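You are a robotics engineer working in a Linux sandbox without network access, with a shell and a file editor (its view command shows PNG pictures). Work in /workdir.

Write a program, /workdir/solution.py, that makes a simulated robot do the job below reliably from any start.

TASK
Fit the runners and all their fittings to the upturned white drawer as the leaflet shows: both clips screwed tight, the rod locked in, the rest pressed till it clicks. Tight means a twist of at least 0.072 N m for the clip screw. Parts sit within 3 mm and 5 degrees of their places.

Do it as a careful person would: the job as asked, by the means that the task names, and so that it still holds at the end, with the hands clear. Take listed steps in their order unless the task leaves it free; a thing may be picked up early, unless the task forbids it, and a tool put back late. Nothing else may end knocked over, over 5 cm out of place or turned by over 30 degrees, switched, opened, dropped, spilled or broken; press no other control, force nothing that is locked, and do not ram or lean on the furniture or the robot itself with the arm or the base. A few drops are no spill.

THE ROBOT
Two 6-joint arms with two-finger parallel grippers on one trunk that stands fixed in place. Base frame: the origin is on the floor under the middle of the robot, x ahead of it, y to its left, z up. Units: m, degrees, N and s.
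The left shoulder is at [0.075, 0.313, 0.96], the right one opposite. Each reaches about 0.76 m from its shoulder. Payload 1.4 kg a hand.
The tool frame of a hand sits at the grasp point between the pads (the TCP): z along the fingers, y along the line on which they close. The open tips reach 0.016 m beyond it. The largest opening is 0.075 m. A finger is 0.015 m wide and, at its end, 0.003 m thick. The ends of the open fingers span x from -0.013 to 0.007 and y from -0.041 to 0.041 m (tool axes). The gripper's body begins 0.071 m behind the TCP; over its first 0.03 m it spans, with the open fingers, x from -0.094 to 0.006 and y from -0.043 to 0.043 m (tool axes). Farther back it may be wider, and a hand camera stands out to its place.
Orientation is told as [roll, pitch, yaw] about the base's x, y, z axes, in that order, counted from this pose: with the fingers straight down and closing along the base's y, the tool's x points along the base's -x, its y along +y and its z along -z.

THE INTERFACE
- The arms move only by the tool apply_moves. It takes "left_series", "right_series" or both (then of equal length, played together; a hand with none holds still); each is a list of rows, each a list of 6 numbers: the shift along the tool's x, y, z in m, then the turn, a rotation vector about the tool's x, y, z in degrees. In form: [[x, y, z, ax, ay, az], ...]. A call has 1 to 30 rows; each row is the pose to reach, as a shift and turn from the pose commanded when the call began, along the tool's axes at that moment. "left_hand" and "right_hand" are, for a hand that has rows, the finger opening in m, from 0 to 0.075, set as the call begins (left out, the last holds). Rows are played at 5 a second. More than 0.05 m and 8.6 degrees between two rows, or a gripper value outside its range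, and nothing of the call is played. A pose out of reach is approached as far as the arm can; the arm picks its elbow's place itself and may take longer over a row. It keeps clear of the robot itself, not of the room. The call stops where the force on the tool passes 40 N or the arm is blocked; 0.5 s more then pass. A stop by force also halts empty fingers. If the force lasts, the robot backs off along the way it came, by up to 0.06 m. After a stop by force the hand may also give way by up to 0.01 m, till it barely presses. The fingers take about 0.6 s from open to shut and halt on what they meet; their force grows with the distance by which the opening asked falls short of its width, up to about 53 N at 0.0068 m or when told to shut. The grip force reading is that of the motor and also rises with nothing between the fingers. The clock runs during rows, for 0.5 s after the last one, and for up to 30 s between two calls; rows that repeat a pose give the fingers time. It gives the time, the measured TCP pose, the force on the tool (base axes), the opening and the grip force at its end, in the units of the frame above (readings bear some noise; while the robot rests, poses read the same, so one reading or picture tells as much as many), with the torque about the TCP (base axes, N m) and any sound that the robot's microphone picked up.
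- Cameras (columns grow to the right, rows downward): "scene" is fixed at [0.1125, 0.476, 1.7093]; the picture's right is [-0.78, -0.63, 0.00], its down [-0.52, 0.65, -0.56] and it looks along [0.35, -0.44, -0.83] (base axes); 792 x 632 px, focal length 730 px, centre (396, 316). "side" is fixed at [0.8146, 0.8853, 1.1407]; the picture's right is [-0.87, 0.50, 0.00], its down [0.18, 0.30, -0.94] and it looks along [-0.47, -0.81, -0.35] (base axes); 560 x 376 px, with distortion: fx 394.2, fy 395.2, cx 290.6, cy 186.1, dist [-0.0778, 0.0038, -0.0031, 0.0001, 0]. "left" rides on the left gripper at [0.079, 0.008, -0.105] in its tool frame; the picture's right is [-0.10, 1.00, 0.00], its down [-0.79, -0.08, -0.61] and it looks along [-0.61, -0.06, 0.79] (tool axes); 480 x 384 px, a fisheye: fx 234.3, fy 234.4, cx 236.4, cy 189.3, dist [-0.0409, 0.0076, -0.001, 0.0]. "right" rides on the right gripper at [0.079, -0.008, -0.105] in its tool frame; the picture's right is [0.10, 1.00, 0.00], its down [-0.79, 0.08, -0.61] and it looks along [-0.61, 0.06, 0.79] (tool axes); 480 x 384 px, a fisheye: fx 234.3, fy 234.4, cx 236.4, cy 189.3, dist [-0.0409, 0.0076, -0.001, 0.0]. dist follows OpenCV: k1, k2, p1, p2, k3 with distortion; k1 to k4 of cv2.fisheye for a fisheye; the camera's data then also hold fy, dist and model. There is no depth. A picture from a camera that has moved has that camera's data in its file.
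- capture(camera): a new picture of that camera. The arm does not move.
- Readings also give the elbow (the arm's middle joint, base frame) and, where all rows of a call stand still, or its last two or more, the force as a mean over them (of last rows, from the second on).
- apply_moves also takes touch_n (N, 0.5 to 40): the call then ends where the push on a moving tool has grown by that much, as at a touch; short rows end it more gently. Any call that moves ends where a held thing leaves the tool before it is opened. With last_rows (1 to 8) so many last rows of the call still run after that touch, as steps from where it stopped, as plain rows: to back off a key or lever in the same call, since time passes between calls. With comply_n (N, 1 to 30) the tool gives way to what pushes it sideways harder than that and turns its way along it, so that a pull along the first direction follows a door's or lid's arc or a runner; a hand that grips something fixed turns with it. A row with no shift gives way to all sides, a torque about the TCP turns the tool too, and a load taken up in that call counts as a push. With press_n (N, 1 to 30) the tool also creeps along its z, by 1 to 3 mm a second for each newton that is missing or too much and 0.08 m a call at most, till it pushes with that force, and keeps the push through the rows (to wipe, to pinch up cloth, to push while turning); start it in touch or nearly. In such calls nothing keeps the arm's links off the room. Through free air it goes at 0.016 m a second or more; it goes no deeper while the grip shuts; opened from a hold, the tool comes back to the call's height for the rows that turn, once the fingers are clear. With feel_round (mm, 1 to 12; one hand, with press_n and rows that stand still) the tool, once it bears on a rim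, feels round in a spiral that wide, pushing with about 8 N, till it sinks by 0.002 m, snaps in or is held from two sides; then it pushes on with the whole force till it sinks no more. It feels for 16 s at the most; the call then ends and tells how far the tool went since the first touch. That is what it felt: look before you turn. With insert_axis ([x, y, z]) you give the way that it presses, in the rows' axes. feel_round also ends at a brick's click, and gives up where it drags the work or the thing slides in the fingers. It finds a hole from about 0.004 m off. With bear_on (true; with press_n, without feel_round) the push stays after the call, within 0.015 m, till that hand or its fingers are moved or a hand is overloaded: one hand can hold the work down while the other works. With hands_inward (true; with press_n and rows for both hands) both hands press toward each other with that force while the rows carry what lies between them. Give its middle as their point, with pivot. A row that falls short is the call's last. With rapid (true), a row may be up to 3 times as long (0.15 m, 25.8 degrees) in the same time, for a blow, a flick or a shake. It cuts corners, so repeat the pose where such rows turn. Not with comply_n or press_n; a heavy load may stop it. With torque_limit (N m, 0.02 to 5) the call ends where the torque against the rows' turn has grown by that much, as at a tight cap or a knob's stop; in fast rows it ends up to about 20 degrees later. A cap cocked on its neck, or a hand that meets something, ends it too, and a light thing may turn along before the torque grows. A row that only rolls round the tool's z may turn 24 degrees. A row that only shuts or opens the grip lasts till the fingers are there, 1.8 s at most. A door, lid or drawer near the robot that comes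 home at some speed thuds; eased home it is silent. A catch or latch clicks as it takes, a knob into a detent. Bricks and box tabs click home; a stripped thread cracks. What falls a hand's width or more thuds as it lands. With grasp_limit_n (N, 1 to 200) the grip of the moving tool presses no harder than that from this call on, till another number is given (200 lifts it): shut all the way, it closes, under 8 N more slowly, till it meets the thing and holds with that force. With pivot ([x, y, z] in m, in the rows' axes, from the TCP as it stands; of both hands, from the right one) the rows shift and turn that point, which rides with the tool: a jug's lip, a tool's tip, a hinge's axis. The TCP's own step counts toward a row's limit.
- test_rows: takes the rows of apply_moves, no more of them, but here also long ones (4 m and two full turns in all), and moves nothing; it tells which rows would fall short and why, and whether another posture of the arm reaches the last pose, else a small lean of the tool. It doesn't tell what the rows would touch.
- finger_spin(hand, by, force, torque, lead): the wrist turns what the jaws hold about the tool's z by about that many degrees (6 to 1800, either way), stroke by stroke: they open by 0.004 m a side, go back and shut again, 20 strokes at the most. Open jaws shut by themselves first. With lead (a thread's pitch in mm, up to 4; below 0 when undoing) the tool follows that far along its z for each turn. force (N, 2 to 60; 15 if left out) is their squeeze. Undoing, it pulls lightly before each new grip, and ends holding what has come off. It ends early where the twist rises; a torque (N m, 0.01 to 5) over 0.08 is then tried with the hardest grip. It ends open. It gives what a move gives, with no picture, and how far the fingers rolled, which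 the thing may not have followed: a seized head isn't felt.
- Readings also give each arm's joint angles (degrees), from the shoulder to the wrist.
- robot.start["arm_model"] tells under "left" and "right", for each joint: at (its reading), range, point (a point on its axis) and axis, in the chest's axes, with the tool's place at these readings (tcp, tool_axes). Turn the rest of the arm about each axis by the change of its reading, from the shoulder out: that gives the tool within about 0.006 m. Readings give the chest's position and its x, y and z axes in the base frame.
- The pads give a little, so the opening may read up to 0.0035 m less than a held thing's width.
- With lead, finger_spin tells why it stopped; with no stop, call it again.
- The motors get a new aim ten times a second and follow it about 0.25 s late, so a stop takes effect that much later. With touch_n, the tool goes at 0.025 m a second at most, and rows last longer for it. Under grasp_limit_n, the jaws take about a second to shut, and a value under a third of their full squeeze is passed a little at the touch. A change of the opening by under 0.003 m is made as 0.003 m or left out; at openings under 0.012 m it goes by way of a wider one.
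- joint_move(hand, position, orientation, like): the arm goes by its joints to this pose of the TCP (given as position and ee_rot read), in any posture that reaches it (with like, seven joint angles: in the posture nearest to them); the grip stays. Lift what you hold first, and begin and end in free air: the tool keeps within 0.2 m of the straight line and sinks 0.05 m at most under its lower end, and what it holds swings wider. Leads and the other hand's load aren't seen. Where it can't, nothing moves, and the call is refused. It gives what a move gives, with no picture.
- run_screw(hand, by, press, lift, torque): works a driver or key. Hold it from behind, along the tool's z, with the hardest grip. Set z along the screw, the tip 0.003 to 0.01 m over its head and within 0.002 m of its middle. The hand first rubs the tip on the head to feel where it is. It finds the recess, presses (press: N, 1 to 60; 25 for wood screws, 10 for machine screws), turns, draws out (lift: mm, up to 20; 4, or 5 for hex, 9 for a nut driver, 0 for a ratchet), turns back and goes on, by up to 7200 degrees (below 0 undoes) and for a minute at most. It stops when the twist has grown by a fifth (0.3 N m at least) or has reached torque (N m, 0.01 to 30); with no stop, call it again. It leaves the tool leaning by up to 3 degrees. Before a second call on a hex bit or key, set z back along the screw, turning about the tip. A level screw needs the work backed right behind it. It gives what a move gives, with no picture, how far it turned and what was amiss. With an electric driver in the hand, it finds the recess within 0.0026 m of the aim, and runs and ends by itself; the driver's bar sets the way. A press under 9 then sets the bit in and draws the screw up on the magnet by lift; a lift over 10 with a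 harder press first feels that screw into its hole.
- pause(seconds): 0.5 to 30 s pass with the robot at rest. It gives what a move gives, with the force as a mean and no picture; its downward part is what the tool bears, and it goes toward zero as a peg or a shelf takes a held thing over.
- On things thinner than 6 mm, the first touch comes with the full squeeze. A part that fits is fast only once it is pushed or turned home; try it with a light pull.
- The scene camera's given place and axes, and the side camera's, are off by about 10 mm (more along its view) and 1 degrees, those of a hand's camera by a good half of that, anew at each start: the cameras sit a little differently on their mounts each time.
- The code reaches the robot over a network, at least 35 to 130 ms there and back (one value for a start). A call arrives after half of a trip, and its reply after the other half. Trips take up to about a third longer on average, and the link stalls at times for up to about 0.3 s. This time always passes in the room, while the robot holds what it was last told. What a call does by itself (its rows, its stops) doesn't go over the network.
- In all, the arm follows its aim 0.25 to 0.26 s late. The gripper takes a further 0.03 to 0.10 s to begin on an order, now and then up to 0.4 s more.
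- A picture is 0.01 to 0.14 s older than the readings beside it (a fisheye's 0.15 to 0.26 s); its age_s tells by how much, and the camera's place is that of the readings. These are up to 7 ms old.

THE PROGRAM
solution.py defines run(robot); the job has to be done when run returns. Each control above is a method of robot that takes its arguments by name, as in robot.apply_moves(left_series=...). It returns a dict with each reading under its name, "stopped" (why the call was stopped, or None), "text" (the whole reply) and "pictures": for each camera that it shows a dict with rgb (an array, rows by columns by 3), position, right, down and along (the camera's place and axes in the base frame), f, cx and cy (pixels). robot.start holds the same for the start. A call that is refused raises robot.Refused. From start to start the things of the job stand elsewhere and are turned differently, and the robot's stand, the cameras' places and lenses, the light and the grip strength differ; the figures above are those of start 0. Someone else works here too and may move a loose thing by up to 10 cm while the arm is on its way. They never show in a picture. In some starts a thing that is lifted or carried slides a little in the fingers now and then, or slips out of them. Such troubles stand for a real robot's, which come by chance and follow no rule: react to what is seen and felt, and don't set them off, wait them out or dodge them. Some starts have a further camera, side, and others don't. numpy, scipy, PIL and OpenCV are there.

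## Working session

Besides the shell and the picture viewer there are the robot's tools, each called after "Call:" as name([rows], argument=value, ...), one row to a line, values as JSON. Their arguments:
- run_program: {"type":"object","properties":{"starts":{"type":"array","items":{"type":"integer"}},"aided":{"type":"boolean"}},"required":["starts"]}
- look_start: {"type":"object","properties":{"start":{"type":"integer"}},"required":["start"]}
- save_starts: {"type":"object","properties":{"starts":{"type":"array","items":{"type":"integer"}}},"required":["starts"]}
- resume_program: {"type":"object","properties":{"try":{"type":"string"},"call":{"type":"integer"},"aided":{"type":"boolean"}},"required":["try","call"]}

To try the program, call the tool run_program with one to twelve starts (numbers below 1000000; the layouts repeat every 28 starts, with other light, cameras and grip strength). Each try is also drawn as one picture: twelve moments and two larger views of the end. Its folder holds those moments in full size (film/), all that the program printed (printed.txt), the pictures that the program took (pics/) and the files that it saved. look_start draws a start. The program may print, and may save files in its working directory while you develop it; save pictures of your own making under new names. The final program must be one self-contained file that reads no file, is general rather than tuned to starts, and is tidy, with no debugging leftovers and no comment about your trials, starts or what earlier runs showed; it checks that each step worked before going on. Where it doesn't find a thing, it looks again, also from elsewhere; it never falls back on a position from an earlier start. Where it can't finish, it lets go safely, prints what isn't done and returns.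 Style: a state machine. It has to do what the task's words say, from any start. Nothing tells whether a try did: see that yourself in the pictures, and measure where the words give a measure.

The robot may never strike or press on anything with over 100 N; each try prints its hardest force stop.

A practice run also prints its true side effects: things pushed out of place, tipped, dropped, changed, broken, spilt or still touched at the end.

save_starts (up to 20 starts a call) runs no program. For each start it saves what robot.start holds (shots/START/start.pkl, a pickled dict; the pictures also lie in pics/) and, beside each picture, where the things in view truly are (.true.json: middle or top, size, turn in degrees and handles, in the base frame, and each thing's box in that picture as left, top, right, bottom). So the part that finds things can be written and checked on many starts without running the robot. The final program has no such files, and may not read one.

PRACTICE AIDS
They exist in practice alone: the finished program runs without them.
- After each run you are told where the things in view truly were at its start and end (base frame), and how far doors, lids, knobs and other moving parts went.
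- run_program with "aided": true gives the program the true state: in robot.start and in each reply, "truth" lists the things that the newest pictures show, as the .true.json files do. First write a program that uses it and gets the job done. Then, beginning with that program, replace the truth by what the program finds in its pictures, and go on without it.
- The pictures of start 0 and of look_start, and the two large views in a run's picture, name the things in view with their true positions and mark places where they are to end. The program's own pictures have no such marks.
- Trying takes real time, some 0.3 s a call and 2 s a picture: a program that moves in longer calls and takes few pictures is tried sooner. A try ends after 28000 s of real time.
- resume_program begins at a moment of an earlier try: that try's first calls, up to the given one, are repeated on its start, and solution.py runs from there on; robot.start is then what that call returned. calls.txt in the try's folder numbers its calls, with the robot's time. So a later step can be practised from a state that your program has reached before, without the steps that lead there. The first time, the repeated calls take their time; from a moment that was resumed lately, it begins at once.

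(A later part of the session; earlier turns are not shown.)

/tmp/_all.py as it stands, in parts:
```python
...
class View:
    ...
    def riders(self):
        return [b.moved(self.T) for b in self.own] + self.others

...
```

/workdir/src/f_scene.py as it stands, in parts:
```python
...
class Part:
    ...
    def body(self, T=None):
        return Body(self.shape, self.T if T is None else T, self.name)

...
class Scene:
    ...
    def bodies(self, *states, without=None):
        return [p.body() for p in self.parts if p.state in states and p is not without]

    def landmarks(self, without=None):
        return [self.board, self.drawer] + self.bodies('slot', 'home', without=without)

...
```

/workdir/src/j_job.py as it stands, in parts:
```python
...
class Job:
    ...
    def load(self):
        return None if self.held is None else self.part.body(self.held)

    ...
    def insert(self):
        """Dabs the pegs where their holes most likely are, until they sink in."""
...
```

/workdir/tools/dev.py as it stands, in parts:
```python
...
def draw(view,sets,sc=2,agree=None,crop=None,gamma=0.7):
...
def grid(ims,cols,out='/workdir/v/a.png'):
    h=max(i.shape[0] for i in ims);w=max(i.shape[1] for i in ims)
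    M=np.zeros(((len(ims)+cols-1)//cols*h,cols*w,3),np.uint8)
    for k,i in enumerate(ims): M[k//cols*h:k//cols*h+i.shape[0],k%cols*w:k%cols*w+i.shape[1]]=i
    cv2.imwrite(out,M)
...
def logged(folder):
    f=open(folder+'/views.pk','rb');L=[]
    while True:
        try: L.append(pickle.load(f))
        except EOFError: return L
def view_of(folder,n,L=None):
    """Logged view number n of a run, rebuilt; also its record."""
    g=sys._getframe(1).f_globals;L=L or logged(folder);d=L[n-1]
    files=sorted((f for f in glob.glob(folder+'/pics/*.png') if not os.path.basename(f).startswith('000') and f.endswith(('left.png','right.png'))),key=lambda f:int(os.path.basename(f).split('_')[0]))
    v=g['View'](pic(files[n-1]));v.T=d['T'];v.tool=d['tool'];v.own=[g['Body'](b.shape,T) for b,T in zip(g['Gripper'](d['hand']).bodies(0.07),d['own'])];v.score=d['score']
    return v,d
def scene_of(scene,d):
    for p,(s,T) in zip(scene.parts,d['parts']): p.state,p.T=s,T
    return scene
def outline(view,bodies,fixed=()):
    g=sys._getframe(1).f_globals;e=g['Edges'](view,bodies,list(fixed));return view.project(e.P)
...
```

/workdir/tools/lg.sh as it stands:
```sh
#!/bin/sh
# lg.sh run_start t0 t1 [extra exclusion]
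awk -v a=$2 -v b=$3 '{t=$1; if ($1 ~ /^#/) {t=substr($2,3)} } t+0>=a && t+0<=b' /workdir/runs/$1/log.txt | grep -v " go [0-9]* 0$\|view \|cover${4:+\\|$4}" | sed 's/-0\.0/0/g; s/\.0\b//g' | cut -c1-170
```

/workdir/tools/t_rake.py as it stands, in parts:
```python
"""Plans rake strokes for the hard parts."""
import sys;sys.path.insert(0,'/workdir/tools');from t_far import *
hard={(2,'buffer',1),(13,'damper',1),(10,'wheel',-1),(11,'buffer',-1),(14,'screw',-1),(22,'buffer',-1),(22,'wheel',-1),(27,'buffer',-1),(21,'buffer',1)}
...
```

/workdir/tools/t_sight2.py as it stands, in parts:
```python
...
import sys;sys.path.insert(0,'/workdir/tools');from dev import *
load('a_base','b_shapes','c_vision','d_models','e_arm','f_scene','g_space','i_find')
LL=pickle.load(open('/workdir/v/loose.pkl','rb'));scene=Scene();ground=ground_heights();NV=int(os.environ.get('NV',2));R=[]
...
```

```bash
cd /workdir && sed -n 95,209p src/a_base.py
```

```text
def rot_y(a):
    c, s = math.cos(a), math.sin(a)
    return np.array([[c, 0, s], [0, 1, 0], [-s, 0, c]])


def rot_z(a):
    c, s = math.cos(a), math.sin(a)
    return np.array([[c, -s, 0], [s, c, 0], [0, 0, 1]])


def shoulder(hand):
    return vec(0.06, 0.3 * SIGN[hand], 0.96)


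def chain(hand, q):
    """The tool's pose, and a point on each joint's axis with that axis."""
    Z = rot_z(q[0])
    along = lambda a: Z @ vec(math.sin(a), 0, math.cos(a))
    p1 = shoulder(hand) + 0.02 * Z[:, 0]
    p2 = p1 + UPPER * along(q[1])
    p3 = p2 + FORE * along(q[1] + q[2] - FORE_BEND)
    p4 = p3 + LINK * along(q[1] + q[2] + q[3])
    R4 = Z @ rot_y(q[1] + q[2] + q[3])
    R = R4 @ rot_x(q[4]) @ rot_z(q[5])
    points = np.array([shoulder(hand), p1, p2, p3, p4, p4])
    axes = np.array([EZ, Z[:, 1], Z[:, 1], Z[:, 1], R4[:, 0], R[:, 2]])
    return pose(R, p4 - R @ WRIST), points, axes


def forward(hand, q):
    return chain(hand, q)[0]


def forward_many(hand, q):
    a = np.cumsum(q[:, 1:4], 1) - [0, FORE_BEND, 0]
    out, up = 0.02 + np.sin(a) @ [UPPER, FORE, LINK], np.cos(a) @ [UPPER, FORE, LINK]
    R = (Rotation.from_euler('ZYX', np.c_[q[:, 0], a[:, 2], q[:, 4]]) * Rotation.from_rotvec(q[:, 5:] * EZ)).as_matrix()
    return R, shoulder(hand) + np.c_[out * np.cos(q[:, 0]), out * np.sin(q[:, 0]), up] - R @ WRIST


def levers(q):
    """How far the hand's weight hangs out from each joint."""
    a = np.cumsum(q[:, 1:4], 1) - [0, FORE_BEND, 0]
    c, s = np.cos(q[:, 4]), np.sin(q[:, 4])
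    x, y = 0.014 * np.cos(q[:, 5]), 0.014 * np.sin(q[:, 5])
    out = np.sin(a) * [UPPER, FORE, LINK]
    out[:, 2] += np.cos(a[:, 2]) * x + np.sin(a[:, 2]) * (y * s + 0.0663 * c)
    return np.c_[0 * x, np.cumsum(out[:, ::-1], 1)[:, ::-1], (0.0663 * s - y * c) * np.cos(a[:, 2]), 0 * x]


def balls_at(hand, R, p, q):
    """Centres of the balls that cover the camera, the hand's motor (two) and the wrist (three)."""
    on_hand = np.array([[87, 8.5 * SIGN[hand], -115], [-44, 0, -110], [-44, 0, -140]]) * MM @ R.transpose(0, 2, 1) + p[:, None]
    wrist = p + R @ WRIST
    across = np.cos(q[:, 5:]) * R[:, :, 0] - np.sin(q[:, 5:]) * R[:, :, 1]
    knuckle = wrist - LINK * (np.sin(q[:, 4:5]) * np.cross(R[:, :, 2], across) + np.cos(q[:, 4:5]) * R[:, :, 2])
    return np.concatenate([on_hand, np.stack([wrist, wrist - 0.06 * across, knuckle], 1)], 1)


def trunk_room(hand, q):
    """How far the arm stays outside the zone that the robot keeps free round its own trunk."""
    R, p = forward_many(hand, q)
    corners = np.array([[x, side * y, z] for x, y, z in ((0, 38, 0), (-85, 35, -75), (0, 50, -70)) for side in (1, -1)]) * MM
    P = np.concatenate([balls_at(hand, R, p, q), corners @ R.transpose(0, 2, 1) + p[:, None]], 1)
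    bar = np.stack([P[..., 0] - 0.157, np.abs(P[..., 1]) - 0.43, np.abs(P[..., 2] - 0.824) - 0.031], -1)
    bar = np.linalg.norm(np.maximum(bar, 0), axis=-1) + np.minimum(bar.max(-1), 0)
    column = np.hypot(np.hypot(P[..., 0] - 0.06, np.abs(P[..., 1]) - 0.3), np.maximum(0.85 - P[..., 2], 0)) - 0.055
    return (np.minimum(bar, column) - vec(21, 37, 30, 34, 50, 55, 20, 20, 33, 33, 22, 22) * MM).min(1)


def room_of(hand, q):
    """Degrees to the nearest joint limit, to the stretched elbow or, roughly, to the trunk."""
    room = np.minimum(np.degrees(np.minimum(q - LOW, HIGH - q).min(1)), (np.degrees(q[:, 2] - FORE_BEND) - LEAST_BEND) / 2)
    ahead = np.sin(np.cumsum(q[:, 1:4], 1) - [0, FORE_BEND, 0]) @ [UPPER, FORE, LINK] * np.cos(q[:, 0])
    near = np.flatnonzero((room > -3) & (ahead < 0.3))
    if len(near):
        room[near] = np.minimum(room[near], trunk_room(hand, q[near]) / (2.5 * MM))
    return room


def jacobian(hand, q):
    T, points, axes = chain(hand, q)
    return np.vstack([np.cross(axes, T[:3, 3] - points).T, axes.T])


def solve_many(hand, R, p):
    """Elbow-up joint angles for many tool poses; one that is out of reach gets a stretched elbow."""
    w = p + R @ WRIST - shoulder(hand)
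    q0 = np.arctan2(w[:, 1], w[:, 0])
    c, s = np.cos(q0)[:, None], np.sin(q0)[:, None]
    radial, side = c * R[:, 0] + s * R[:, 1], c * R[:, 1] - s * R[:, 0]
    q4 = -np.arcsin(np.clip(side[:, 2], -1, 1))
    q5 = np.arctan2(side[:, 0], side[:, 1])
    total = np.arctan2(radial[:, 2], R[:, 2, 2]) % (2 * math.pi)
    r = np.hypot(w[:, 0], w[:, 1]) - 0.02 - LINK * np.sin(total)
    z = w[:, 2] - LINK * np.cos(total)
    bend = np.arccos(np.clip((r * r + z * z - UPPER ** 2 - FORE ** 2) / (2 * UPPER * FORE), -1, 1))
    q1 = np.arctan2(r, z) - np.arctan2(FORE * np.sin(bend), UPPER + FORE * np.cos(bend))
    return np.stack([q0, q1, bend + FORE_BEND, total - q1 - bend - FORE_BEND, q4, q5], 1)


def solve(hand, T):
    return solve_many(hand, T[None, :3, :3], T[None, :3, 3])[0]


def read_pose(hand, reply):
    return pose(from_rpy(reply[hand + '_ee_rot']), reply[hand + '_position'])


def rows_of(start, poses):
    back = inv(start)
    steps = [back @ T for T in poses]
    return [[float(v) for v in np.r_[S[:3, 3], np.degrees(log3(S[:3, :3]))]] for S in steps]
```

```bash
cd /workdir && tools/lg.sh 027_start4 74 480 " reach " | cut -c1-150 | head -60; head -c 600 runs/027_start4/calls.txt
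```

```text
   74 == left clip slot 0 #36 [-115 285 21] tilt 0
   74 take L 0.7/1.3 w52 o66 lean10f cz0 tip [-3.9 0 4.5] c [0 1 0] 
   78 hover 0.83 True [0.1 0 -0.1 0 0.1 -0.1] tilt 0/0 ERR[0.1 0 -0.1]
   94 shut 0.0511 0.052 59.8
   94 held 0.78 0.78 177 [-0.2 0.1 -0.1 -0.1 -0.2 0.1] tilt 0/0 ERR[0.3 0.3 -0.1]
   97 leave (True lean10f cz0 [-88 72 85] tilt 0)
  100 held 0.83 0.83 171 [0 0.1 0 -0.1 0.6 -0.1] tilt 1/1 ERR[0.2 -0.2 -0.5]
  103 held 0.83 0.83 172 [0 0 0 -0.1 -0.1 0] tilt 0/1 ERR[0.2 0.6 -0.5]
  110 dab [0 0 0] [1.2 0.4 -0.1 -0.2 -0.5 -0.1] TRUE([-88 72 88] -90 1)
  113 push 10 [2.2 1.1 -0.9 0 -0.7 0.1] [-1.9 1.9 8.2] () TRUE([-88 72 88] -90 1)
  115 held 0.82 0.82 133 [0 0 0 0 0.1 0] tilt 0/1 ERR[0.4 0.3 0.2]
  120 check 0.89 [0.2 0.4 0 0 0.5 0] () TRUE([-88 72 88] -90 0)
  120 == right clip slot 0 #60 [-115 -285 21] tilt 0
  120 take R 0.5/1.3 w52 o61 lean20f cz0 tip [-4.6 0 7] c [0 1 0] 
  134 hover 0.75 True [0 0 -0.3 -0.1 0.1 -0.2] tilt 0/0 ERR[0.1 0 -0.3]
  141 shut 0.0511 0.052 59.9
  141 held 0.66 0.66 140 [-0.5 -0.2 -0.2 0 -0.7 0.2] tilt 1/0 ERR[0.6 0.5 -0.3]
  144 leave (True lean21f cz0 [-88 -72 85] tilt 0)
  147 held 0.65 0.65 144 [0.1 0 0.1 0.1 0.2 0.1] tilt 1/0 ERR[0.2 -0.4 -1]
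  150 held 0.68 0.68 143 [0 -0.1 0 0.1 -0.1 0.2] tilt 1/0 ERR[0 -0.2 -0.2]
  158 dab [0 0 0] [0.2 -0.3 -0.6 -0.3 -0.1 -0.2] TRUE([-88 -72 88] -90 1)
  161 push 10 [2.1 -0.3 -1.7 -0.3 -0.7 -0.2] [-2.5 -0.3 7] () TRUE([-88 -72 88] -90 0)
  164 held 0.65 0.65 145 [0 0 0 0.1 0 0.1] tilt 1/1 ERR[0.4 -0.6 -0.8]
  168 check 0.78 [0.3 -0.3 -0.8 -0.1 -0.3 -0.1] () TRUE([-88 -72 88] -90 0)
  168 == right screw slot 0 #85 [-135 -345 19] tilt 0
  168 take R 2/2.2 w9 o23 lean10c cz0 tip [1.7 0 -0.7] c [0 1 0] 
  172 hover 0.16 True [-0.1 0 -0.1 0 0 0] tilt 0/0 ERR[-0.1 0 -0.1]
  181 shut 0.0076 0.008844 59.7
  181 held 0.34 0.34 24 [0.4 0 0 0 0.1 0] tilt 0/0 ERR[-0.4 0.4 -0.1]
  184 leave (True lean10c cz0 [-100 -72 97] tilt 0)
  188 held 0.43 0.43 34 [-0.6 0 -0.4 0 -0.5 0] tilt 1/1 ERR[0 0.3 0.7]
  194 dab [0 0 0] [-0.5 -2.2 18 -0.9 0.3 0] TRUE([-100 -75 108] -90 0)
  199 dab [0.2 0.7 0] [1.1 -0.3 18.2 -0.8 0.1 0.1] TRUE([-98 -73 108] -90 0)
  199 held 0.48 0.48 34 [-0.4 -0.2 -0.2 0.3 0 0] tilt 1/0 ERR[0.3 -0.5 0.8]
  205 dab [-0.5 0.8 0] [-0.5 -1.4 18.5 -0.8 0.5 -0.1] TRUE([-101 -73 108] -90 0)
  212 dab [-0.4 1.5 0] [-0.2 -1.8 10.8 -0.6 -0.3 -0.1] TRUE([-101 -73 100] -90 1)
  216 held 0.44 0.44 25 [0 0 0 0 0 0] tilt 1/0 ERR[1.1 0.9 0.8]
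  220 check 0.67 [0.1 0 0.3 0 0.1 0] () TRUE([-101 -73 95] -89 0)
  220 == right screw set 1 #110 [-100 -72 95] tilt 0
  220 strokes 19 0
  234 stroke 175 True 0.0078 39.1 [-1 -0.3 0.8] TRUE([-100 -73 94] 93 0)
  244 stroke 350 True 0.0078 43.5 [-1.3 1.1 0.2] TRUE([-100 -73 94] -84 0)
  256 stroke 525 True 0.0078 43.9 [-0.9 0.6 0.5] TRUE([-100 -73 94] 99 0)
  269 stroke 700 True 0.0078 44.7 [-1.3 -0.9 -0.9] TRUE([-100 -73 93] -77 0)
  279 stroke 875 True 0.0078 44.6 [-1.3 -0.2 -0.9] TRUE([-100 -73 93] 107 0)
  290 stroke 1050 True 0.0078 43.4 [-1.3 -1.6 -0.7] TRUE([-101 -73 92] -71 0)
  300 stroke 1225 True 0.0078 44.8 [-1.3 0.4 0] TRUE([-101 -73 92] 109 0)
  310 stroke 1400 True 0.0076 48.3 [-1.2 0.2 0.3] TRUE([-101 -73 92] -70 0)
   #141 t=320 apply_moves {'stopped': 'stopped in row 10 (right hand): the torque grew by the amount asked; the commanded pose is now the measured one
  320 stroke 1575 False 0.0078 43.4 [0.5 -1.3 -0.3] TRUE([-100 -73 91] 131 0)
  348 twist [3.3 4.5] [8.5 10.2 9.1] 0.09 TRUE([-100 -73 91] 116 0)
  368 stroke 1575 True 0 4.1 [-6.7 1.5 -0.2] TRUE([-100 -73 91] 116 0)
  389 stroke 1575 True 0 42.3 [-6.3 4.6 7.2] TRUE([-100 -70 100] 121 2)
  414 stroke 1575 True 0 44.7 [-7.1 -1.1 8.2] TRUE([-103 -76 100] 123 2)
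  422 == right screw lost 2 #186 [-100 -72 95] tilt 0
  440 sighting ((right screw 0.08)) 0.03 tilt 180/2 ERR[12 -33.3 -1.6]
  440 spot [-65.6 -119.7 92] -0.4 None
  447 sighting ((right screw 0.04)) 0.01 tilt 82/2 ERR[45.4 -78.7 -74]
  447 spot [-96 -130.3 105] -0.4 None
  457 sighting ((right screw 01)) 0.01 tilt 82
1 5.2 s apply_moves
2 5.3 s capture
3 8.3 s apply_moves
4 8.4 s capture
5 11.0 s apply_moves
6 11.1 s capture
7 13.7 s apply_moves
8 13.7 s capture
9 17.2 s apply_moves
10 17.2 s capture
11 22.8 s apply_moves
12 22.9 s capture
13 28.4 s apply_moves
14 28.5 s capture
15 33.4 s apply_moves
16 33.5 s capture
17 37.9 s apply_moves
18 38.0 s capture
19 41.6 s apply_moves
20 41.7 s capture
21 46.5 s apply_moves
22 48.5 s apply_moves
23 49.9 s apply_moves
24 52.8 s apply_moves
25 52.8 s capture
26 55.9 s apply_moves
27 56.0 s capture
28 59.5 s apply_moves
29 59.6 s capture
30 61.8 s apply_moves
31 61
```

```bash
cd /workdir && tools/lg.sh 027_start4 300 425 | cut -c1-130; grep -h " reach " runs/027_start{0,3,14,15,22,25}/log.txt | awk '{print $3}' | sort -n | uniq -c | tr '\n' ' '
```

```text
  300 stroke 1225 True 0.0078 44.8 [-1.3 0.4 0] TRUE([-101 -73 92] 109 0)
  305 reach 0 [1 -1 1.1] [-1.1 -1.5 -0.9 3.2 4.4 0.3]
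  310 stroke 1400 True 0.0076 48.3 [-1.2 0.2 0.3] TRUE([-101 -73 92] -70 0)
  315 reach 0 [1.9 0.7 0.4] [-1 -0.7 -1.9 3.6 4.6 0.1]
   #141 t=320 apply_moves {'stopped': 'stopped in row 10 (right hand): the torque grew by the amount asked; the commanded pose is 
  320 stroke 1575 False 0.0078 43.4 [0.5 -1.3 -0.3] TRUE([-100 -73 91] 131 0)
  342 reach 4 [-1.4 -0.1 -1.2] [-1.3 0.2 -2.2 4.3 4.3 0.2]
  348 twist [3.3 4.5] [8.5 10.2 9.1] 0.09 TRUE([-100 -73 91] 116 0)
  366 reach 3 [-3 -4.4 11.2] [-2.4 -6.5 -7.2 8.2 5 1.8]
  368 stroke 1575 True 0 4.1 [-6.7 1.5 -0.2] TRUE([-100 -73 91] 116 0)
  388 reach 3 [-8.1 0.5 9.3] [-1 -6.2 -7.2 8.2 1.2 2.7]
  389 stroke 1575 True 0 42.3 [-6.3 4.6 7.2] TRUE([-100 -70 100] 121 2)
  412 reach 3 [-9.1 -5.6 9.3] [0 -4.8 -6 7.3 3.5 2]
  414 stroke 1575 True 0 44.7 [-7.1 -1.1 8.2] TRUE([-103 -76 100] 123 2)
  422 == right screw lost 2 #186 [-100 -72 95] tilt 0
    137 0      60 1      35 2      22 3      16 4       7 5      35 6 
```

```bash
cd /workdir && cat tools/m.py | head -20; ls runs/027_start4/film | head -20; grep -n "view " runs/027_start4/log.txt | awk '$2>300 && $2<460' | cut -c1-90; ls runs/027_start4/pics | head -5
```

```text
import cv2,sys,numpy as np
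# montage: out cols scale files...
out,cols,sc=sys.argv[1],int(sys.argv[2]),float(sys.argv[3])
ims=[]
for f in sys.argv[4:]:
    crop=None
    if ':' in f: f,c=f.split(':'); crop=list(map(int,c.split(',')))
    im=cv2.imread(f)
    if crop: im=im[crop[1]:crop[3],crop[0]:crop[2]]
    im=cv2.resize(im,None,fx=sc,fy=sc,interpolation=cv2.INTER_CUBIC if sc>1 else cv2.INTER_AREA)
    cv2.putText(im,f.split('/')[-1][:-4] if 'shots' not in f else f.split('/')[1],(3,14),0,0.5,(0,255,0),1)
    ims.append(im)
h=max(i.shape[0] for i in ims);w=max(i.shape[1] for i in ims)
rows=(len(ims)+cols-1)//cols
M=np.zeros((rows*h,cols*w,3),np.uint8)
for k,i in enumerate(ims): M[k//cols*h:k//cols*h+i.shape[0],k%cols*w:k%cols*w+i.shape[1]]=i
cv2.imwrite(out,M)
00_0s.png
01_74s.png
02_127s.png
03_256s.png
04_502s.png
05_776s.png
06_961s.png
07_1315s.png
08_1802s.png
09_2343s.png
10_2600s.png
11_2905s.png
135:  356   view 35 #159 0.64 [-0.3 0.3 0.2 0.0 -0.1 -0.1]
139:  378   view 36 #168 0.29 [0.0 0.0 0.0 0.0 0.0 0.0]
143:  402   view 37 #179 0.22 [0.0 0.0 0.0 0.0 0.0 0.0]
148:  428   view 38 #190 0.31 [0.0 0.0 0.0 0.0 0.0 0.0]
150:  435   view 39 #194 0.35 [0.0 0.0 0.0 0.0 0.0 0.0]
152:  440   view 40 #196 0.3 [0.0 0.0 0.0 0.0 0.0 0.0]
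156:  443   view 41 #198 0.52 [-0.3 -0.3 -0.0 -0.1 0.0 -0.1]
158:  447   view 42 #200 0.32 [0.0 0.0 0.0 0.0 0.0 0.0]
162:  451   view 43 #202 0.37 [0.0 0.0 0.0 0.0 0.0 0.0]
164:  457   view 44 #204 0.32 [0.0 0.0 0.0 0.0 0.0 0.0]
000_left.json
000_left.png
000_right.json
000_right.png
000_scene.json
```

```bash
cd /workdir && cat > tools/sv.py <<'E'
"""sv.py run_start cols scale n1 n2 ...: logged views with the model's outline"""
import sys;sys.path.insert(0,'/workdir/tools');from dev import *
load('a_base','b_shapes','c_vision','d_models','e_arm','f_scene','g_space')
folder='/workdir/runs/'+sys.argv[1];L=logged(folder);scene=Scene();ims=[]
for a in sys.argv[4:]:
    n=int(a.rstrip('r'));v,d=view_of(folder,n,L);scene_of(scene,d)
    B=scene.landmarks()+scene.bodies('loose','set')
    if d['held'] is not None: B.append([p for p in scene.parts if p.name==d['part']][0].body(d['tool']@d['held']))
    im=draw(v,[] if a.endswith('r') else [outline(v,B,v.riders())[::2]],float(sys.argv[3]));cv2.putText(im,a,(3,14),0,0.5,(0,255,0),1);ims.append(im)
grid(ims,int(sys.argv[2]))
E
python tools/sv.py 027_start4 3 1 35 36 37
```

```text
(no output)
```

View /workdir/v/a.png

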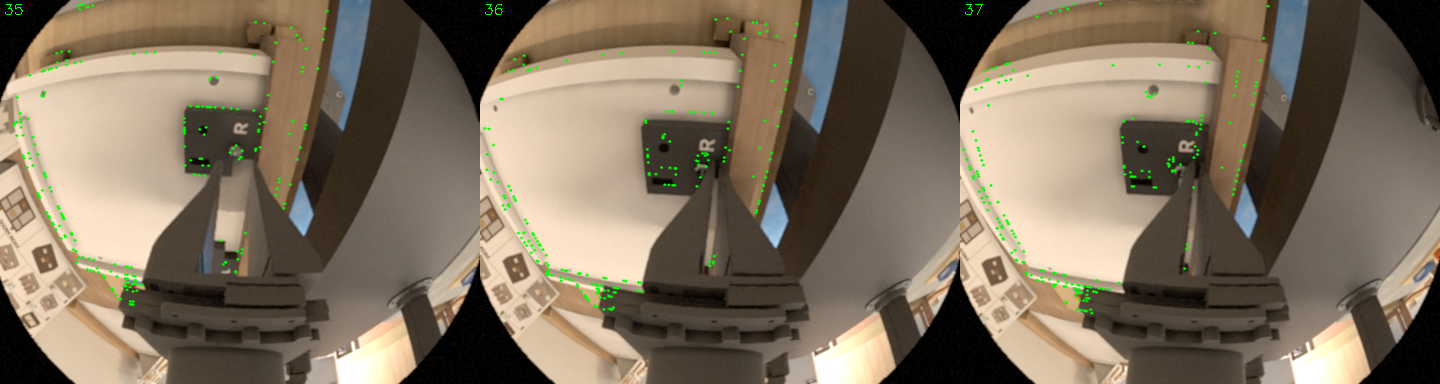

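```bash
cd /workdir && tools/lg.sh 027_start0 800 1240 " reach \|spot" | cut -c1-200 | sed 's/hand out of reach, approached as far as the arm can//' | head -70
```

```text
  800 == left lever loose 0 #327 [196.8 184.6 6.6] tilt 90
  800 rake left buffer [184.6 352 8.1] [0 1 0] 0.1133
  800 take L 0/1.1 w26 o40 lean10c cz0 tip [27.3 0 7.2] c [0 1 0] 
  806 hover 0.43 True [0 0.1 0 0.1 0 0] tilt 0/0 ERR[0 0.1 -0.3]
  815 shut 0.0257 0.026 53.3
  815 held 0.54 0.54 207 [0 -0.1 0 0.1 0 0] tilt 0/0 ERR[0 0.1 -0.3]
  818 held 0.55 0.55 203 [0.1 0 0 0 0.1 0] tilt 0/0 ERR[0 0.6 -0.6]
  818 sweep 1.2 19 lean80c cz0
   #336 t=820 apply_moves {'stopped': 'stopped in row 5 (left hand): the held thing left the tool; the commanded pose is now the measured one', 'stopped in row 5 (left ha
  820 TROUBLE sweep Trouble() (sweep hover)
  826 == left runner lost 1 #338 [0 212.1 33.7] tilt 0
  835 sighting ((left runner 0.74)) 0.13 tilt 20/22 ERR[1 -0.1 -0.4]
  835 == left lever loose 0 #344 [196.8 184.6 6.6] tilt 90
  835 rake left buffer [184.6 352 8.1] [0 1 0] 0.1133
  835 take L 2.1/3.3 w26 o35 lean28c cz0.3 tip [79.3 0 14.2] c [0 1 0] 
  845 hover 0.62 True [-0.1 0 0.3 0 0.2 -0.2] tilt 20/22 ERR[0.9 -0.1 -0.1]
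  872 == left runner lost 2 #356 [-4.1 210.9 37.9] tilt 20
  882 sighting ((left runner 0.79)) 0.14 tilt 20/22 ERR[0.6 0.3 -0.5]
  882 == left lever loose 0 #362 [196.8 184.6 6.6] tilt 90
  882 rake left buffer [184.6 352 8.1] [0 1 0] 0.1133
  882 take L 4.6/5.8 w26 o35 lean22c cz0.3 tip [27.3 0 7.2] c [0 1 0] 
  892 hover 0.56 True [0.2 0.4 0.2 1.1 0.1 -0.1] tilt 21/22 ERR[0.8 0.5 -0.5]
  914 shut 0.026 0.026 53.2
  914 held 0.58 0.58 205 [0.1 0.1 0.2 -0.4 -0.2 0.2] tilt 21/22 ERR[-0.3 0.3 -0.8]
  917 held 0.62 0.62 205 [0 0.1 0.1 -0.3 -0.1 0.1] tilt 22/22 ERR[0.6 0.5 -0.5]
  917 sweep 1.4 19 lean80c cz0
  952 swept [-2.3 9.4 -4.5] [2.4 2.9 0.5] TRUE([219 389 8] 54 91)
  956 leave (False lean25c cz0.4 [-30 234.2 23.1] tilt 23)
   #389 t=961 apply_moves {'stopped': 'stopped in row 19 (left hand): the held thing left the tool; the commanded pose is now the measured one', 'heard': 'thud', 'stopped
  961 TROUBLE lay Trouble() (lay hover)
  967 == left runner lost 4 #391 [-4.2 211.5 37.5] tilt 21
  977 sighting ((left runner 0.39)) 0.01 tilt 146/90 ERR[5.4 6.5 7.7]
  982 sighting ((left runner 0.4)) 0 tilt 24/90 ERR[6.8 7.6 12]
  988 sighting ((left runner 0.44)) 0.01 tilt 91/90 ERR[1.4 3.7 5.8]
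 1001 sighting ((left runner 0.7)) 0.12 tilt 90/90 ERR[-0.2 0.2 0.1]
 1001 == left buffer lost 0 #407 [188.1 348.3 8.1] tilt 90
 1012 sighting ((left buffer 0.84)) 0.1 tilt 90/91 ERR[0.5 -0.5 0]
 1012 == left lever loose 0 #413 [196.8 184.6 6.6] tilt 90
 1012 rake left buffer [215.2 391.5 8] [0 1 0] 0.07194
 1012 take L 0.4/0.6 w22 o36 lean10f cz0 tip [0.3 -8 10.9] c [0 0 -1] 
 1022 hover 0.1 True [-0.3 -0.1 0.1 0 0.3 -0.6] tilt 90/90 ERR[-0.6 0.1 0.1]
 1022 == left runner lost 5 #415 [-38.2 220.2 31.1] tilt 90
 1032 sighting ((left runner 0.53)) 0.03 tilt 146/90 ERR[-1.7 7.1 -1.1]
 1041 sighting ((left runner 0.55)) 0.05 tilt 89/90 ERR[-0.4 1.1 1.2]
 1046 sighting ((left runner 0.65)) 0.11 tilt 89/90 ERR[-0.2 0.4 0.2]
 1046 == left lever loose 0 #426 [196.8 184.6 6.6] tilt 90
 1046 rake left buffer [215.2 391.5 8] [0 1 0] 0.07194
 1046 take L 0.4/0.6 w22 o36 lean10f cz0 tip [0.3 -8 10.9] c [0 0 -1] 
 1057 hover 0.11 True [-0.3 -0.5 0.1 0.2 0.1 -1.3] tilt 89/90 ERR[-0.9 -0.1 0.3]
 1081 == left runner lost 6 #438 [-38.2 220.4 31.2] tilt 89
 1090 sighting ((left runner 0.51)) 0.02 tilt 23/90 ERR[1.6 7.9 6.9]
 1094 sighting ((left runner 0.55)) 0.07 tilt 89/90 ERR[-0.6 1.2 0.5]
 1102 sighting ((left runner 0.65)) 0.11 tilt 89/90 ERR[-0.7 0.5 0.3]
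 1102 == left lever loose 0 #448 [196.8 184.6 6.6] tilt 90
 1102 rake left buffer [215.2 391.5 8] [0 1 0] 0.07194
 1102 take L 1/1.8 w38 o52 lean60c cz0 tip [-47.5 10.9 18.8] c [0 0 -1] 
 1116 hover 0.62 True [0.6 -0.2 -0.2 0 -0.3 0] tilt 89/90 ERR[-0.1 0.3 0.1]
 1130 shut 0.0374 0.0375 53.6
 1130 held 0.67 0.67 36 [-0.1 -0.2 0.2 0.2 0.1 0] tilt 89/90 ERR[0.1 0.6 0.1]
 1133 held 0.54 0.54 45 [-0.1 -0.1 0 0 -0.1 0] tilt 89/90 ERR[-0.3 0.2 -0.2]
 1133 sweep 0.8 13 lean40f cz0.5
 1165 swept [1.7 0.4 -2.2] [-12.1 0 -1] TRUE([242 422 8] -123 91)
 1169 leave (False lean60c cz0 [-30 241.1 31] tilt 90)
 1174 held 0.45 0.45 43 [-0.1 0 0.1 -0.1 -0.5 0] tilt 91/92 ERR[-0.3 0.8 -3.1]
 1185 laid [-32.7 228.6 31.3] TRUE([-33 227 31] -75 90)
 1194 sighting ((left runner 0.64)) 0.08 tilt 90/90 ERR[0.2 0.6 0.2]
 1194 == left buffer lost 1 #483 [219.5 388.5 8] tilt 90
 1205 sighting ((left buffer 0.85)) 0.15 tilt 90/91 ERR[0.6 0.1 -0.5]
 1205 == left lever loose 0 #489 [196.8 184.6 6.6] tilt 90
 1205 rake left lever [199.7 185.4 6.6] [0 1 0] 0.2806
```

```bash
cd /workdir && tools/lg.sh 027_start3 127 640 " reach \|spot\| dab \| held \|hover\|shut\|push" | cut -c1-160 | sed 's/hand out of reach, approached as far as the arm can//' | head -60
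```

```text
  127 == left clip loose 0 #55 [183.1 160.2 15.6] tilt 32
  127 rake left buffer [185.9 342 8.3] [0 1 0] 0.1245
  127 take L 0.2/1.4 w26 o40 lean20c cz0 tip [53.6 0 10.9] c [0 1 0] 
  155 sweep 1.2 19 lean90c cz0
  189 swept [0.3 5.6 -5.2] [-3.3 1.8 0.6] TRUE([213 361 8] -133 91)
  220 check 0.51 [0 -0.1 0.3 0 0.2 0.1] () TRUE([0 212 34] -90 0)
  220 == left buffer lost 0 #92 [188.8 337.8 8.3] tilt 90
  234 sighting ((left buffer 0.85)) 0.11 tilt 90/91 ERR[-0.6 0 0.1]
  234 == left clip loose 0 #98 [183.1 160.2 15.6] tilt 32
  234 rake left buffer [208.7 364.7 8.1] [0 1 0] 0.1003
  234 take L 0.2/0.6 w26 o40 lean20c cz0 tip [53.6 0 10.9] c [0 1 0] 
  264 sweep 0.3 17 lean90c cz0
  290 swept [2.6 -9.4 -0.5] [-10.7 1 1.5] TRUE([237 390 8] 46 91)
  381 check 0.49 [0.2 -0.4 0.5 0.2 0.2 -0.1] () TRUE([1 211 34] -90 0)
  381 == left buffer lost 1 #159 [212.4 361 8.1] tilt 90
  401 sighting ((left buffer 0.82)) 0.1 tilt 91/91 ERR[0.5 -2.2 1.9]
  401 == left clip loose 0 #169 [183.1 160.2 15.6] tilt 32
  401 rake left clip [182.4 160 19.4] [0 1 0] 0.329
  401 take L 0.5/3 w26 o40 lean0f cz0 tip [1 0 3.7] c [0 1 0] 
  401 go 5 1
  433 == left clip loose 0 #181 [183.1 160.2 15.6] tilt 32
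  433 rake left clip [182.4 160 19.4] [0 1 0] 0.329
  433 take L 0.8/4 w26 o40 lean60c cz0 tip [-47.5 0 16.4] c [0 1 0] 
  433 go 5 11.61
  464 sweep 3.2 47 lean40f cz-0.5
  500 swept [2.5 1 -1.1] [-2.6 -0.3 -0.1] TRUE([244 458 8] 34 8)
  504 go 3 10
  530 check 0.63 [0.1 -0.3 0.9 0 -0.5 -0.1] () TRUE([0 211 34] -90 0)
  530 == left clip lost 0 #216 [183.1 160.2 15.6] tilt 32
  543 sighting ((left clip 0.58)) 0 tilt 177/8 ERR[3.5 -4 2.4]
  549 sighting ((left clip 0.65)) 0.05 tilt 9/8 ERR[0.9 -2.6 -0.3]
  549 == left clip loose 1 #226 [244.9 455.4 7.7] tilt 9
  549 take L 3.2/11.2 w49 o68 lean50c cz0 tip [9.4 9.2 5.7] c [0.7 -0.7 0] ROUGH
  581 == left clip lost 2 #239 [245.1 457.8 7.2] tilt 8
  592 sighting ((left clip 0.85)) 0.22 tilt 8/8 ERR[-0.3 -0.1 -0.7]
  592 == left clip loose 3 #245 [274.7 451.9 7.3] tilt 8
  592 rake left clip [272 453 9.8] [0 1 0] 0.03503
  592 take L 0.8/1.3 w26 o40 lean30c cz0 tip [28.5 0 14.6] c [0 1 0] 
  623 == left clip loose 3 #257 [274.7 451.9 7.3] tilt 8
  623 rake left clip [272 453 9.8] [0 1 0] 0.03503
  623 take L 1.4/2.2 w26 o40 lean60c cz0 tip [-47.5 0 16.4] c [0 1 0] 
```

```bash
cd /workdir && tools/lg.sh 027_start15 195 470 "spot" | cut -c1-140 | head -64
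```

```text
  196 shut 0.0079 0.008823 53
  196 held 0.11 0.11 26 [0.4 0 0.2 0 0.1 0] tilt 0/3 ERR[0.7 -0.3 0]
  199 leave (True lean20f cz0 [-100 -72 97] tilt 0)
  202 held 0.21 0.43 30 [1 0 0.3 -0.1 -33 -0.1] tilt 34/3 ERR[2.7 -0.6 1.1]
  209 dab [0 0 0] [22.4 12.5 6 6.7 -7.4 -0.7] TRUE([-84 -60 103] -111 64)
  211 held 0.12 0.44 34 [-1.8 0.1 -2.4 -0.1 -26.8 -0.1] tilt 36/63 ERR[13.2 0.8 -2.7]
   #107 t=212 apply_moves {'stopped': 'stopped in row 3 (right hand): the force on the tool passed its limit at 40 N (the readings are from 
  212 TROUBLE insert Trouble() (insert)
  217 leave (False lean2f cz0 [-1.5 -312.7 22.5] tilt 82)
  225 held 0.07 0.07 35 [-0.1 0 -0.1 0 0 0] tilt 82/40 ERR[6.5 12.8 5.6]
  237 laid [3 -308.4 31.7] TRUE([-2 -317 21] -37 82)
  241 sighting ((right screw 0.5)) 0.12 tilt 82/82 ERR[0 0.9 1]
  245 sighting ((right screw 0.52)) 0.15 tilt 82/82 ERR[-0.4 0.2 1]
  249 sighting ((right screw 0.51)) 0.15 tilt 82/82 ERR[-0.4 0.3 1]
  249 == right screw loose 2 #125 [-2.4 -316.7 22] tilt 82
  249 take R 2.4/12.3 w9 o23 lean12f cz0 tip [2.2 0 -1.4] c [0 1 0] 
  254 hover 0.15 True [-0.1 0.2 0 0 0 -0.4] tilt 82/82 ERR[-0.5 0.4 1]
  254 == right screw lost 3 #127 [-2.4 -316.7 22] tilt 82
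  262 sighting ((right screw 0.48)) 0.16 tilt 82/82 ERR[0.1 0 0.7]
  267 sighting ((right screw 0.53)) 0.13 tilt 82/82 ERR[0.4 0.2 0.7]
  272 sighting ((right screw 0.5)) 0.12 tilt 82/82 ERR[0.6 0.3 0.6]
  272 == right screw loose 4 #137 [-1.4 -316.7 21.6] tilt 82
  272 take R 2.5/12.4 w9 o18 lean12f cz0 tip [2.2 0 0.6] c [0 1 0] 
  281 hover 0.22 True [-1 0.3 0 0 0 -0.6] tilt 82/82 ERR[-0.5 0.6 0.6]
  287 reach 1 [0.1 0 -0.4] [0.3 -0.2 2.7 -0.3 0.5 1]
  289 shut 0.0079 0.009019 53.3
  289 held 0.12 0.12 51 [0.3 0.1 0.1 0 0 0.1] tilt 82/82 ERR[0.7 -0.1 -0.4]
  292 leave (False lean12f cz0 [-1.5 -312.7 22.5] tilt 82)
  300 held 0.29 0.29 51 [-0.3 0.1 -0.2 -0.1 0 0.1] tilt 82/81 ERR[-0.3 0.3 0.4]
  311 laid [1.3 -307 22] TRUE([1 -307 21] 139 82)
  317 sighting ((right screw 0.52)) 0.11 tilt 82/82 ERR[0.6 -0.3 0.9]
  321 sighting ((right screw 0.52)) 0.12 tilt 82/82 ERR[0.5 -0.2 1.2]
  324 sighting ((right screw 0.51)) 0.15 tilt 82/82 ERR[0.6 -0.3 0.8]
  324 == right screw loose 5 #160 [1.6 -307.3 21.8] tilt 82
  324 take R 4.8/9.3 w9 o23 lean22f cz0 tip [2.1 0 1.9] c [0 1 0] 
  334 hover 0.37 True [-0.6 0.3 0.1 0 -0.1 -3.3] tilt 82/82 ERR[0.3 -0.3 0.9]
  338 reach 0 [0.3 0.5 1] [0.4 -0.7 3.2 -0.7 0.3 0.9]
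  340 shut 0.0079 0.008754 52.6
  340 held 0.13 0.13 44 [0.5 0.1 0.2 -0.1 0.1 0.1] tilt 82/83 ERR[0.9 -0.1 -0.1]
  343 leave (False lean24f cz0.3 [-1.4 -312.6 25.6] tilt 74)
  345 held 0.16 0.16 44 [0 0.2 0 -0.1 0.1 0.2] tilt 75/74 ERR[-0.8 -0.4 0.1]
  356 laid [1.9 -308.4 22.5] TRUE([2 -307 21] 151 82)
  363 sighting ((right screw 0.5)) 0.07 tilt 82/82 ERR[0.2 0.4 0.5]
  367 sighting ((right screw 0.5)) 0.09 tilt 82/82 ERR[0.1 0.5 0.9]
  371 sighting ((right screw 0.45)) 0.1 tilt 81/82 ERR[0.3 0.2 0.6]
  371 == right screw loose 6 #180 [2.3 -306.8 21.6] tilt 81
  371 take R 3.2/4.3 w9 o23 lean51c cz0 tip [2.5 0 -0.9] c [0 1 0] 
  376 hover 0 None [0 0 0 0 0 0] tilt 81/82 ERR[0.3 0.2 0.6]
  376 == right screw lost 7 #182 [2.3 -306.8 21.6] tilt 81
  387 sighting ((right screw 0.55)) 0.16 tilt 82/82 ERR[-0.4 0.3 1.4]
  391 sighting ((right screw 0.53)) 0.16 tilt 82/82 ERR[-0.5 0.6 0.9]
  397 sighting ((right screw 0.53)) 0.17 tilt 82/82 ERR[0.1 0.1 0.5]
  397 == right screw loose 8 #192 [2.1 -306.9 21.5] tilt 82
  397 take R 3.2/4.3 w9 o23 lean52c cz0 tip [2.5 0 -0.9] c [0 1 0] 
  400 hover 0 None [0 0 0 0 0 0] tilt 82/82 ERR[0.1 0.1 0.5]
  410 reach 3 [0.6 -0.7 -0.1] [0.7 -1.2 4.2 -1.6 0.4 1.8]
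  412 shut 0.0076 0.008897 53
  412 held 0 0 0 [0 0 0 0 0 0] tilt 82/82 ERR[-0.1 -0.3 -0.5]
  414 leave (False lean52c cz0 [-1.5 -312.7 22.5] tilt 82)
  417 held 0 0 0 [0 0 0 0 0 0] tilt 82/82 ERR[-0.4 -0.6 -0.9]
  428 laid [1 -306.8 20.8] TRUE([1 -306 21] 147 82)
  436 sighting ((right screw 0.54)) 0.16 tilt 82/82 ERR[0.3 0.1 0.9]
  440 sighting ((right screw 0.54)) 0.1 tilt 82/82 ERR[0.2 0.3 0.6]
  444 sighting ((right screw 0.53)) 0.15 tilt 82/82 ERR[0.3 0.3 0.6]
```

```bash
cd /workdir; wc src/*.py
```

```text
   209   1082   7042 src/a_base.py
   143    863   6108 src/b_shapes.py
   254   1790  13256 src/c_vision.py
   155   1163   8021 src/d_models.py
   251   1676  13100 src/e_arm.py
   162   1105   8532 src/f_scene.py
   205   1525  10749 src/g_space.py
   443   3683  27023 src/h_grasp.py
   242   1671  13478 src/i_find.py
   706   4364  36996 src/j_job.py
     2      4     30 src/x_all.py
    29    135   2170 src/x_dev.py
    15     44    990 src/x_e1.py
    42    132   2698 src/x_fric.py
    19     72   1442 src/x_fric2.py
    68    155   5215 src/x_ins.py
     4     19    155 src/x_mode.py
    12     21    625 src/x_probe.py
    48    221   3266 src/x_run.py
    31     83   1257 src/x_simple.py
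    27     67   1561 src/x_survey.py
    12     31    648 src/x_survey2.py
    18     38    810 src/x_survey3.py
  3097  19944 165172 total
```

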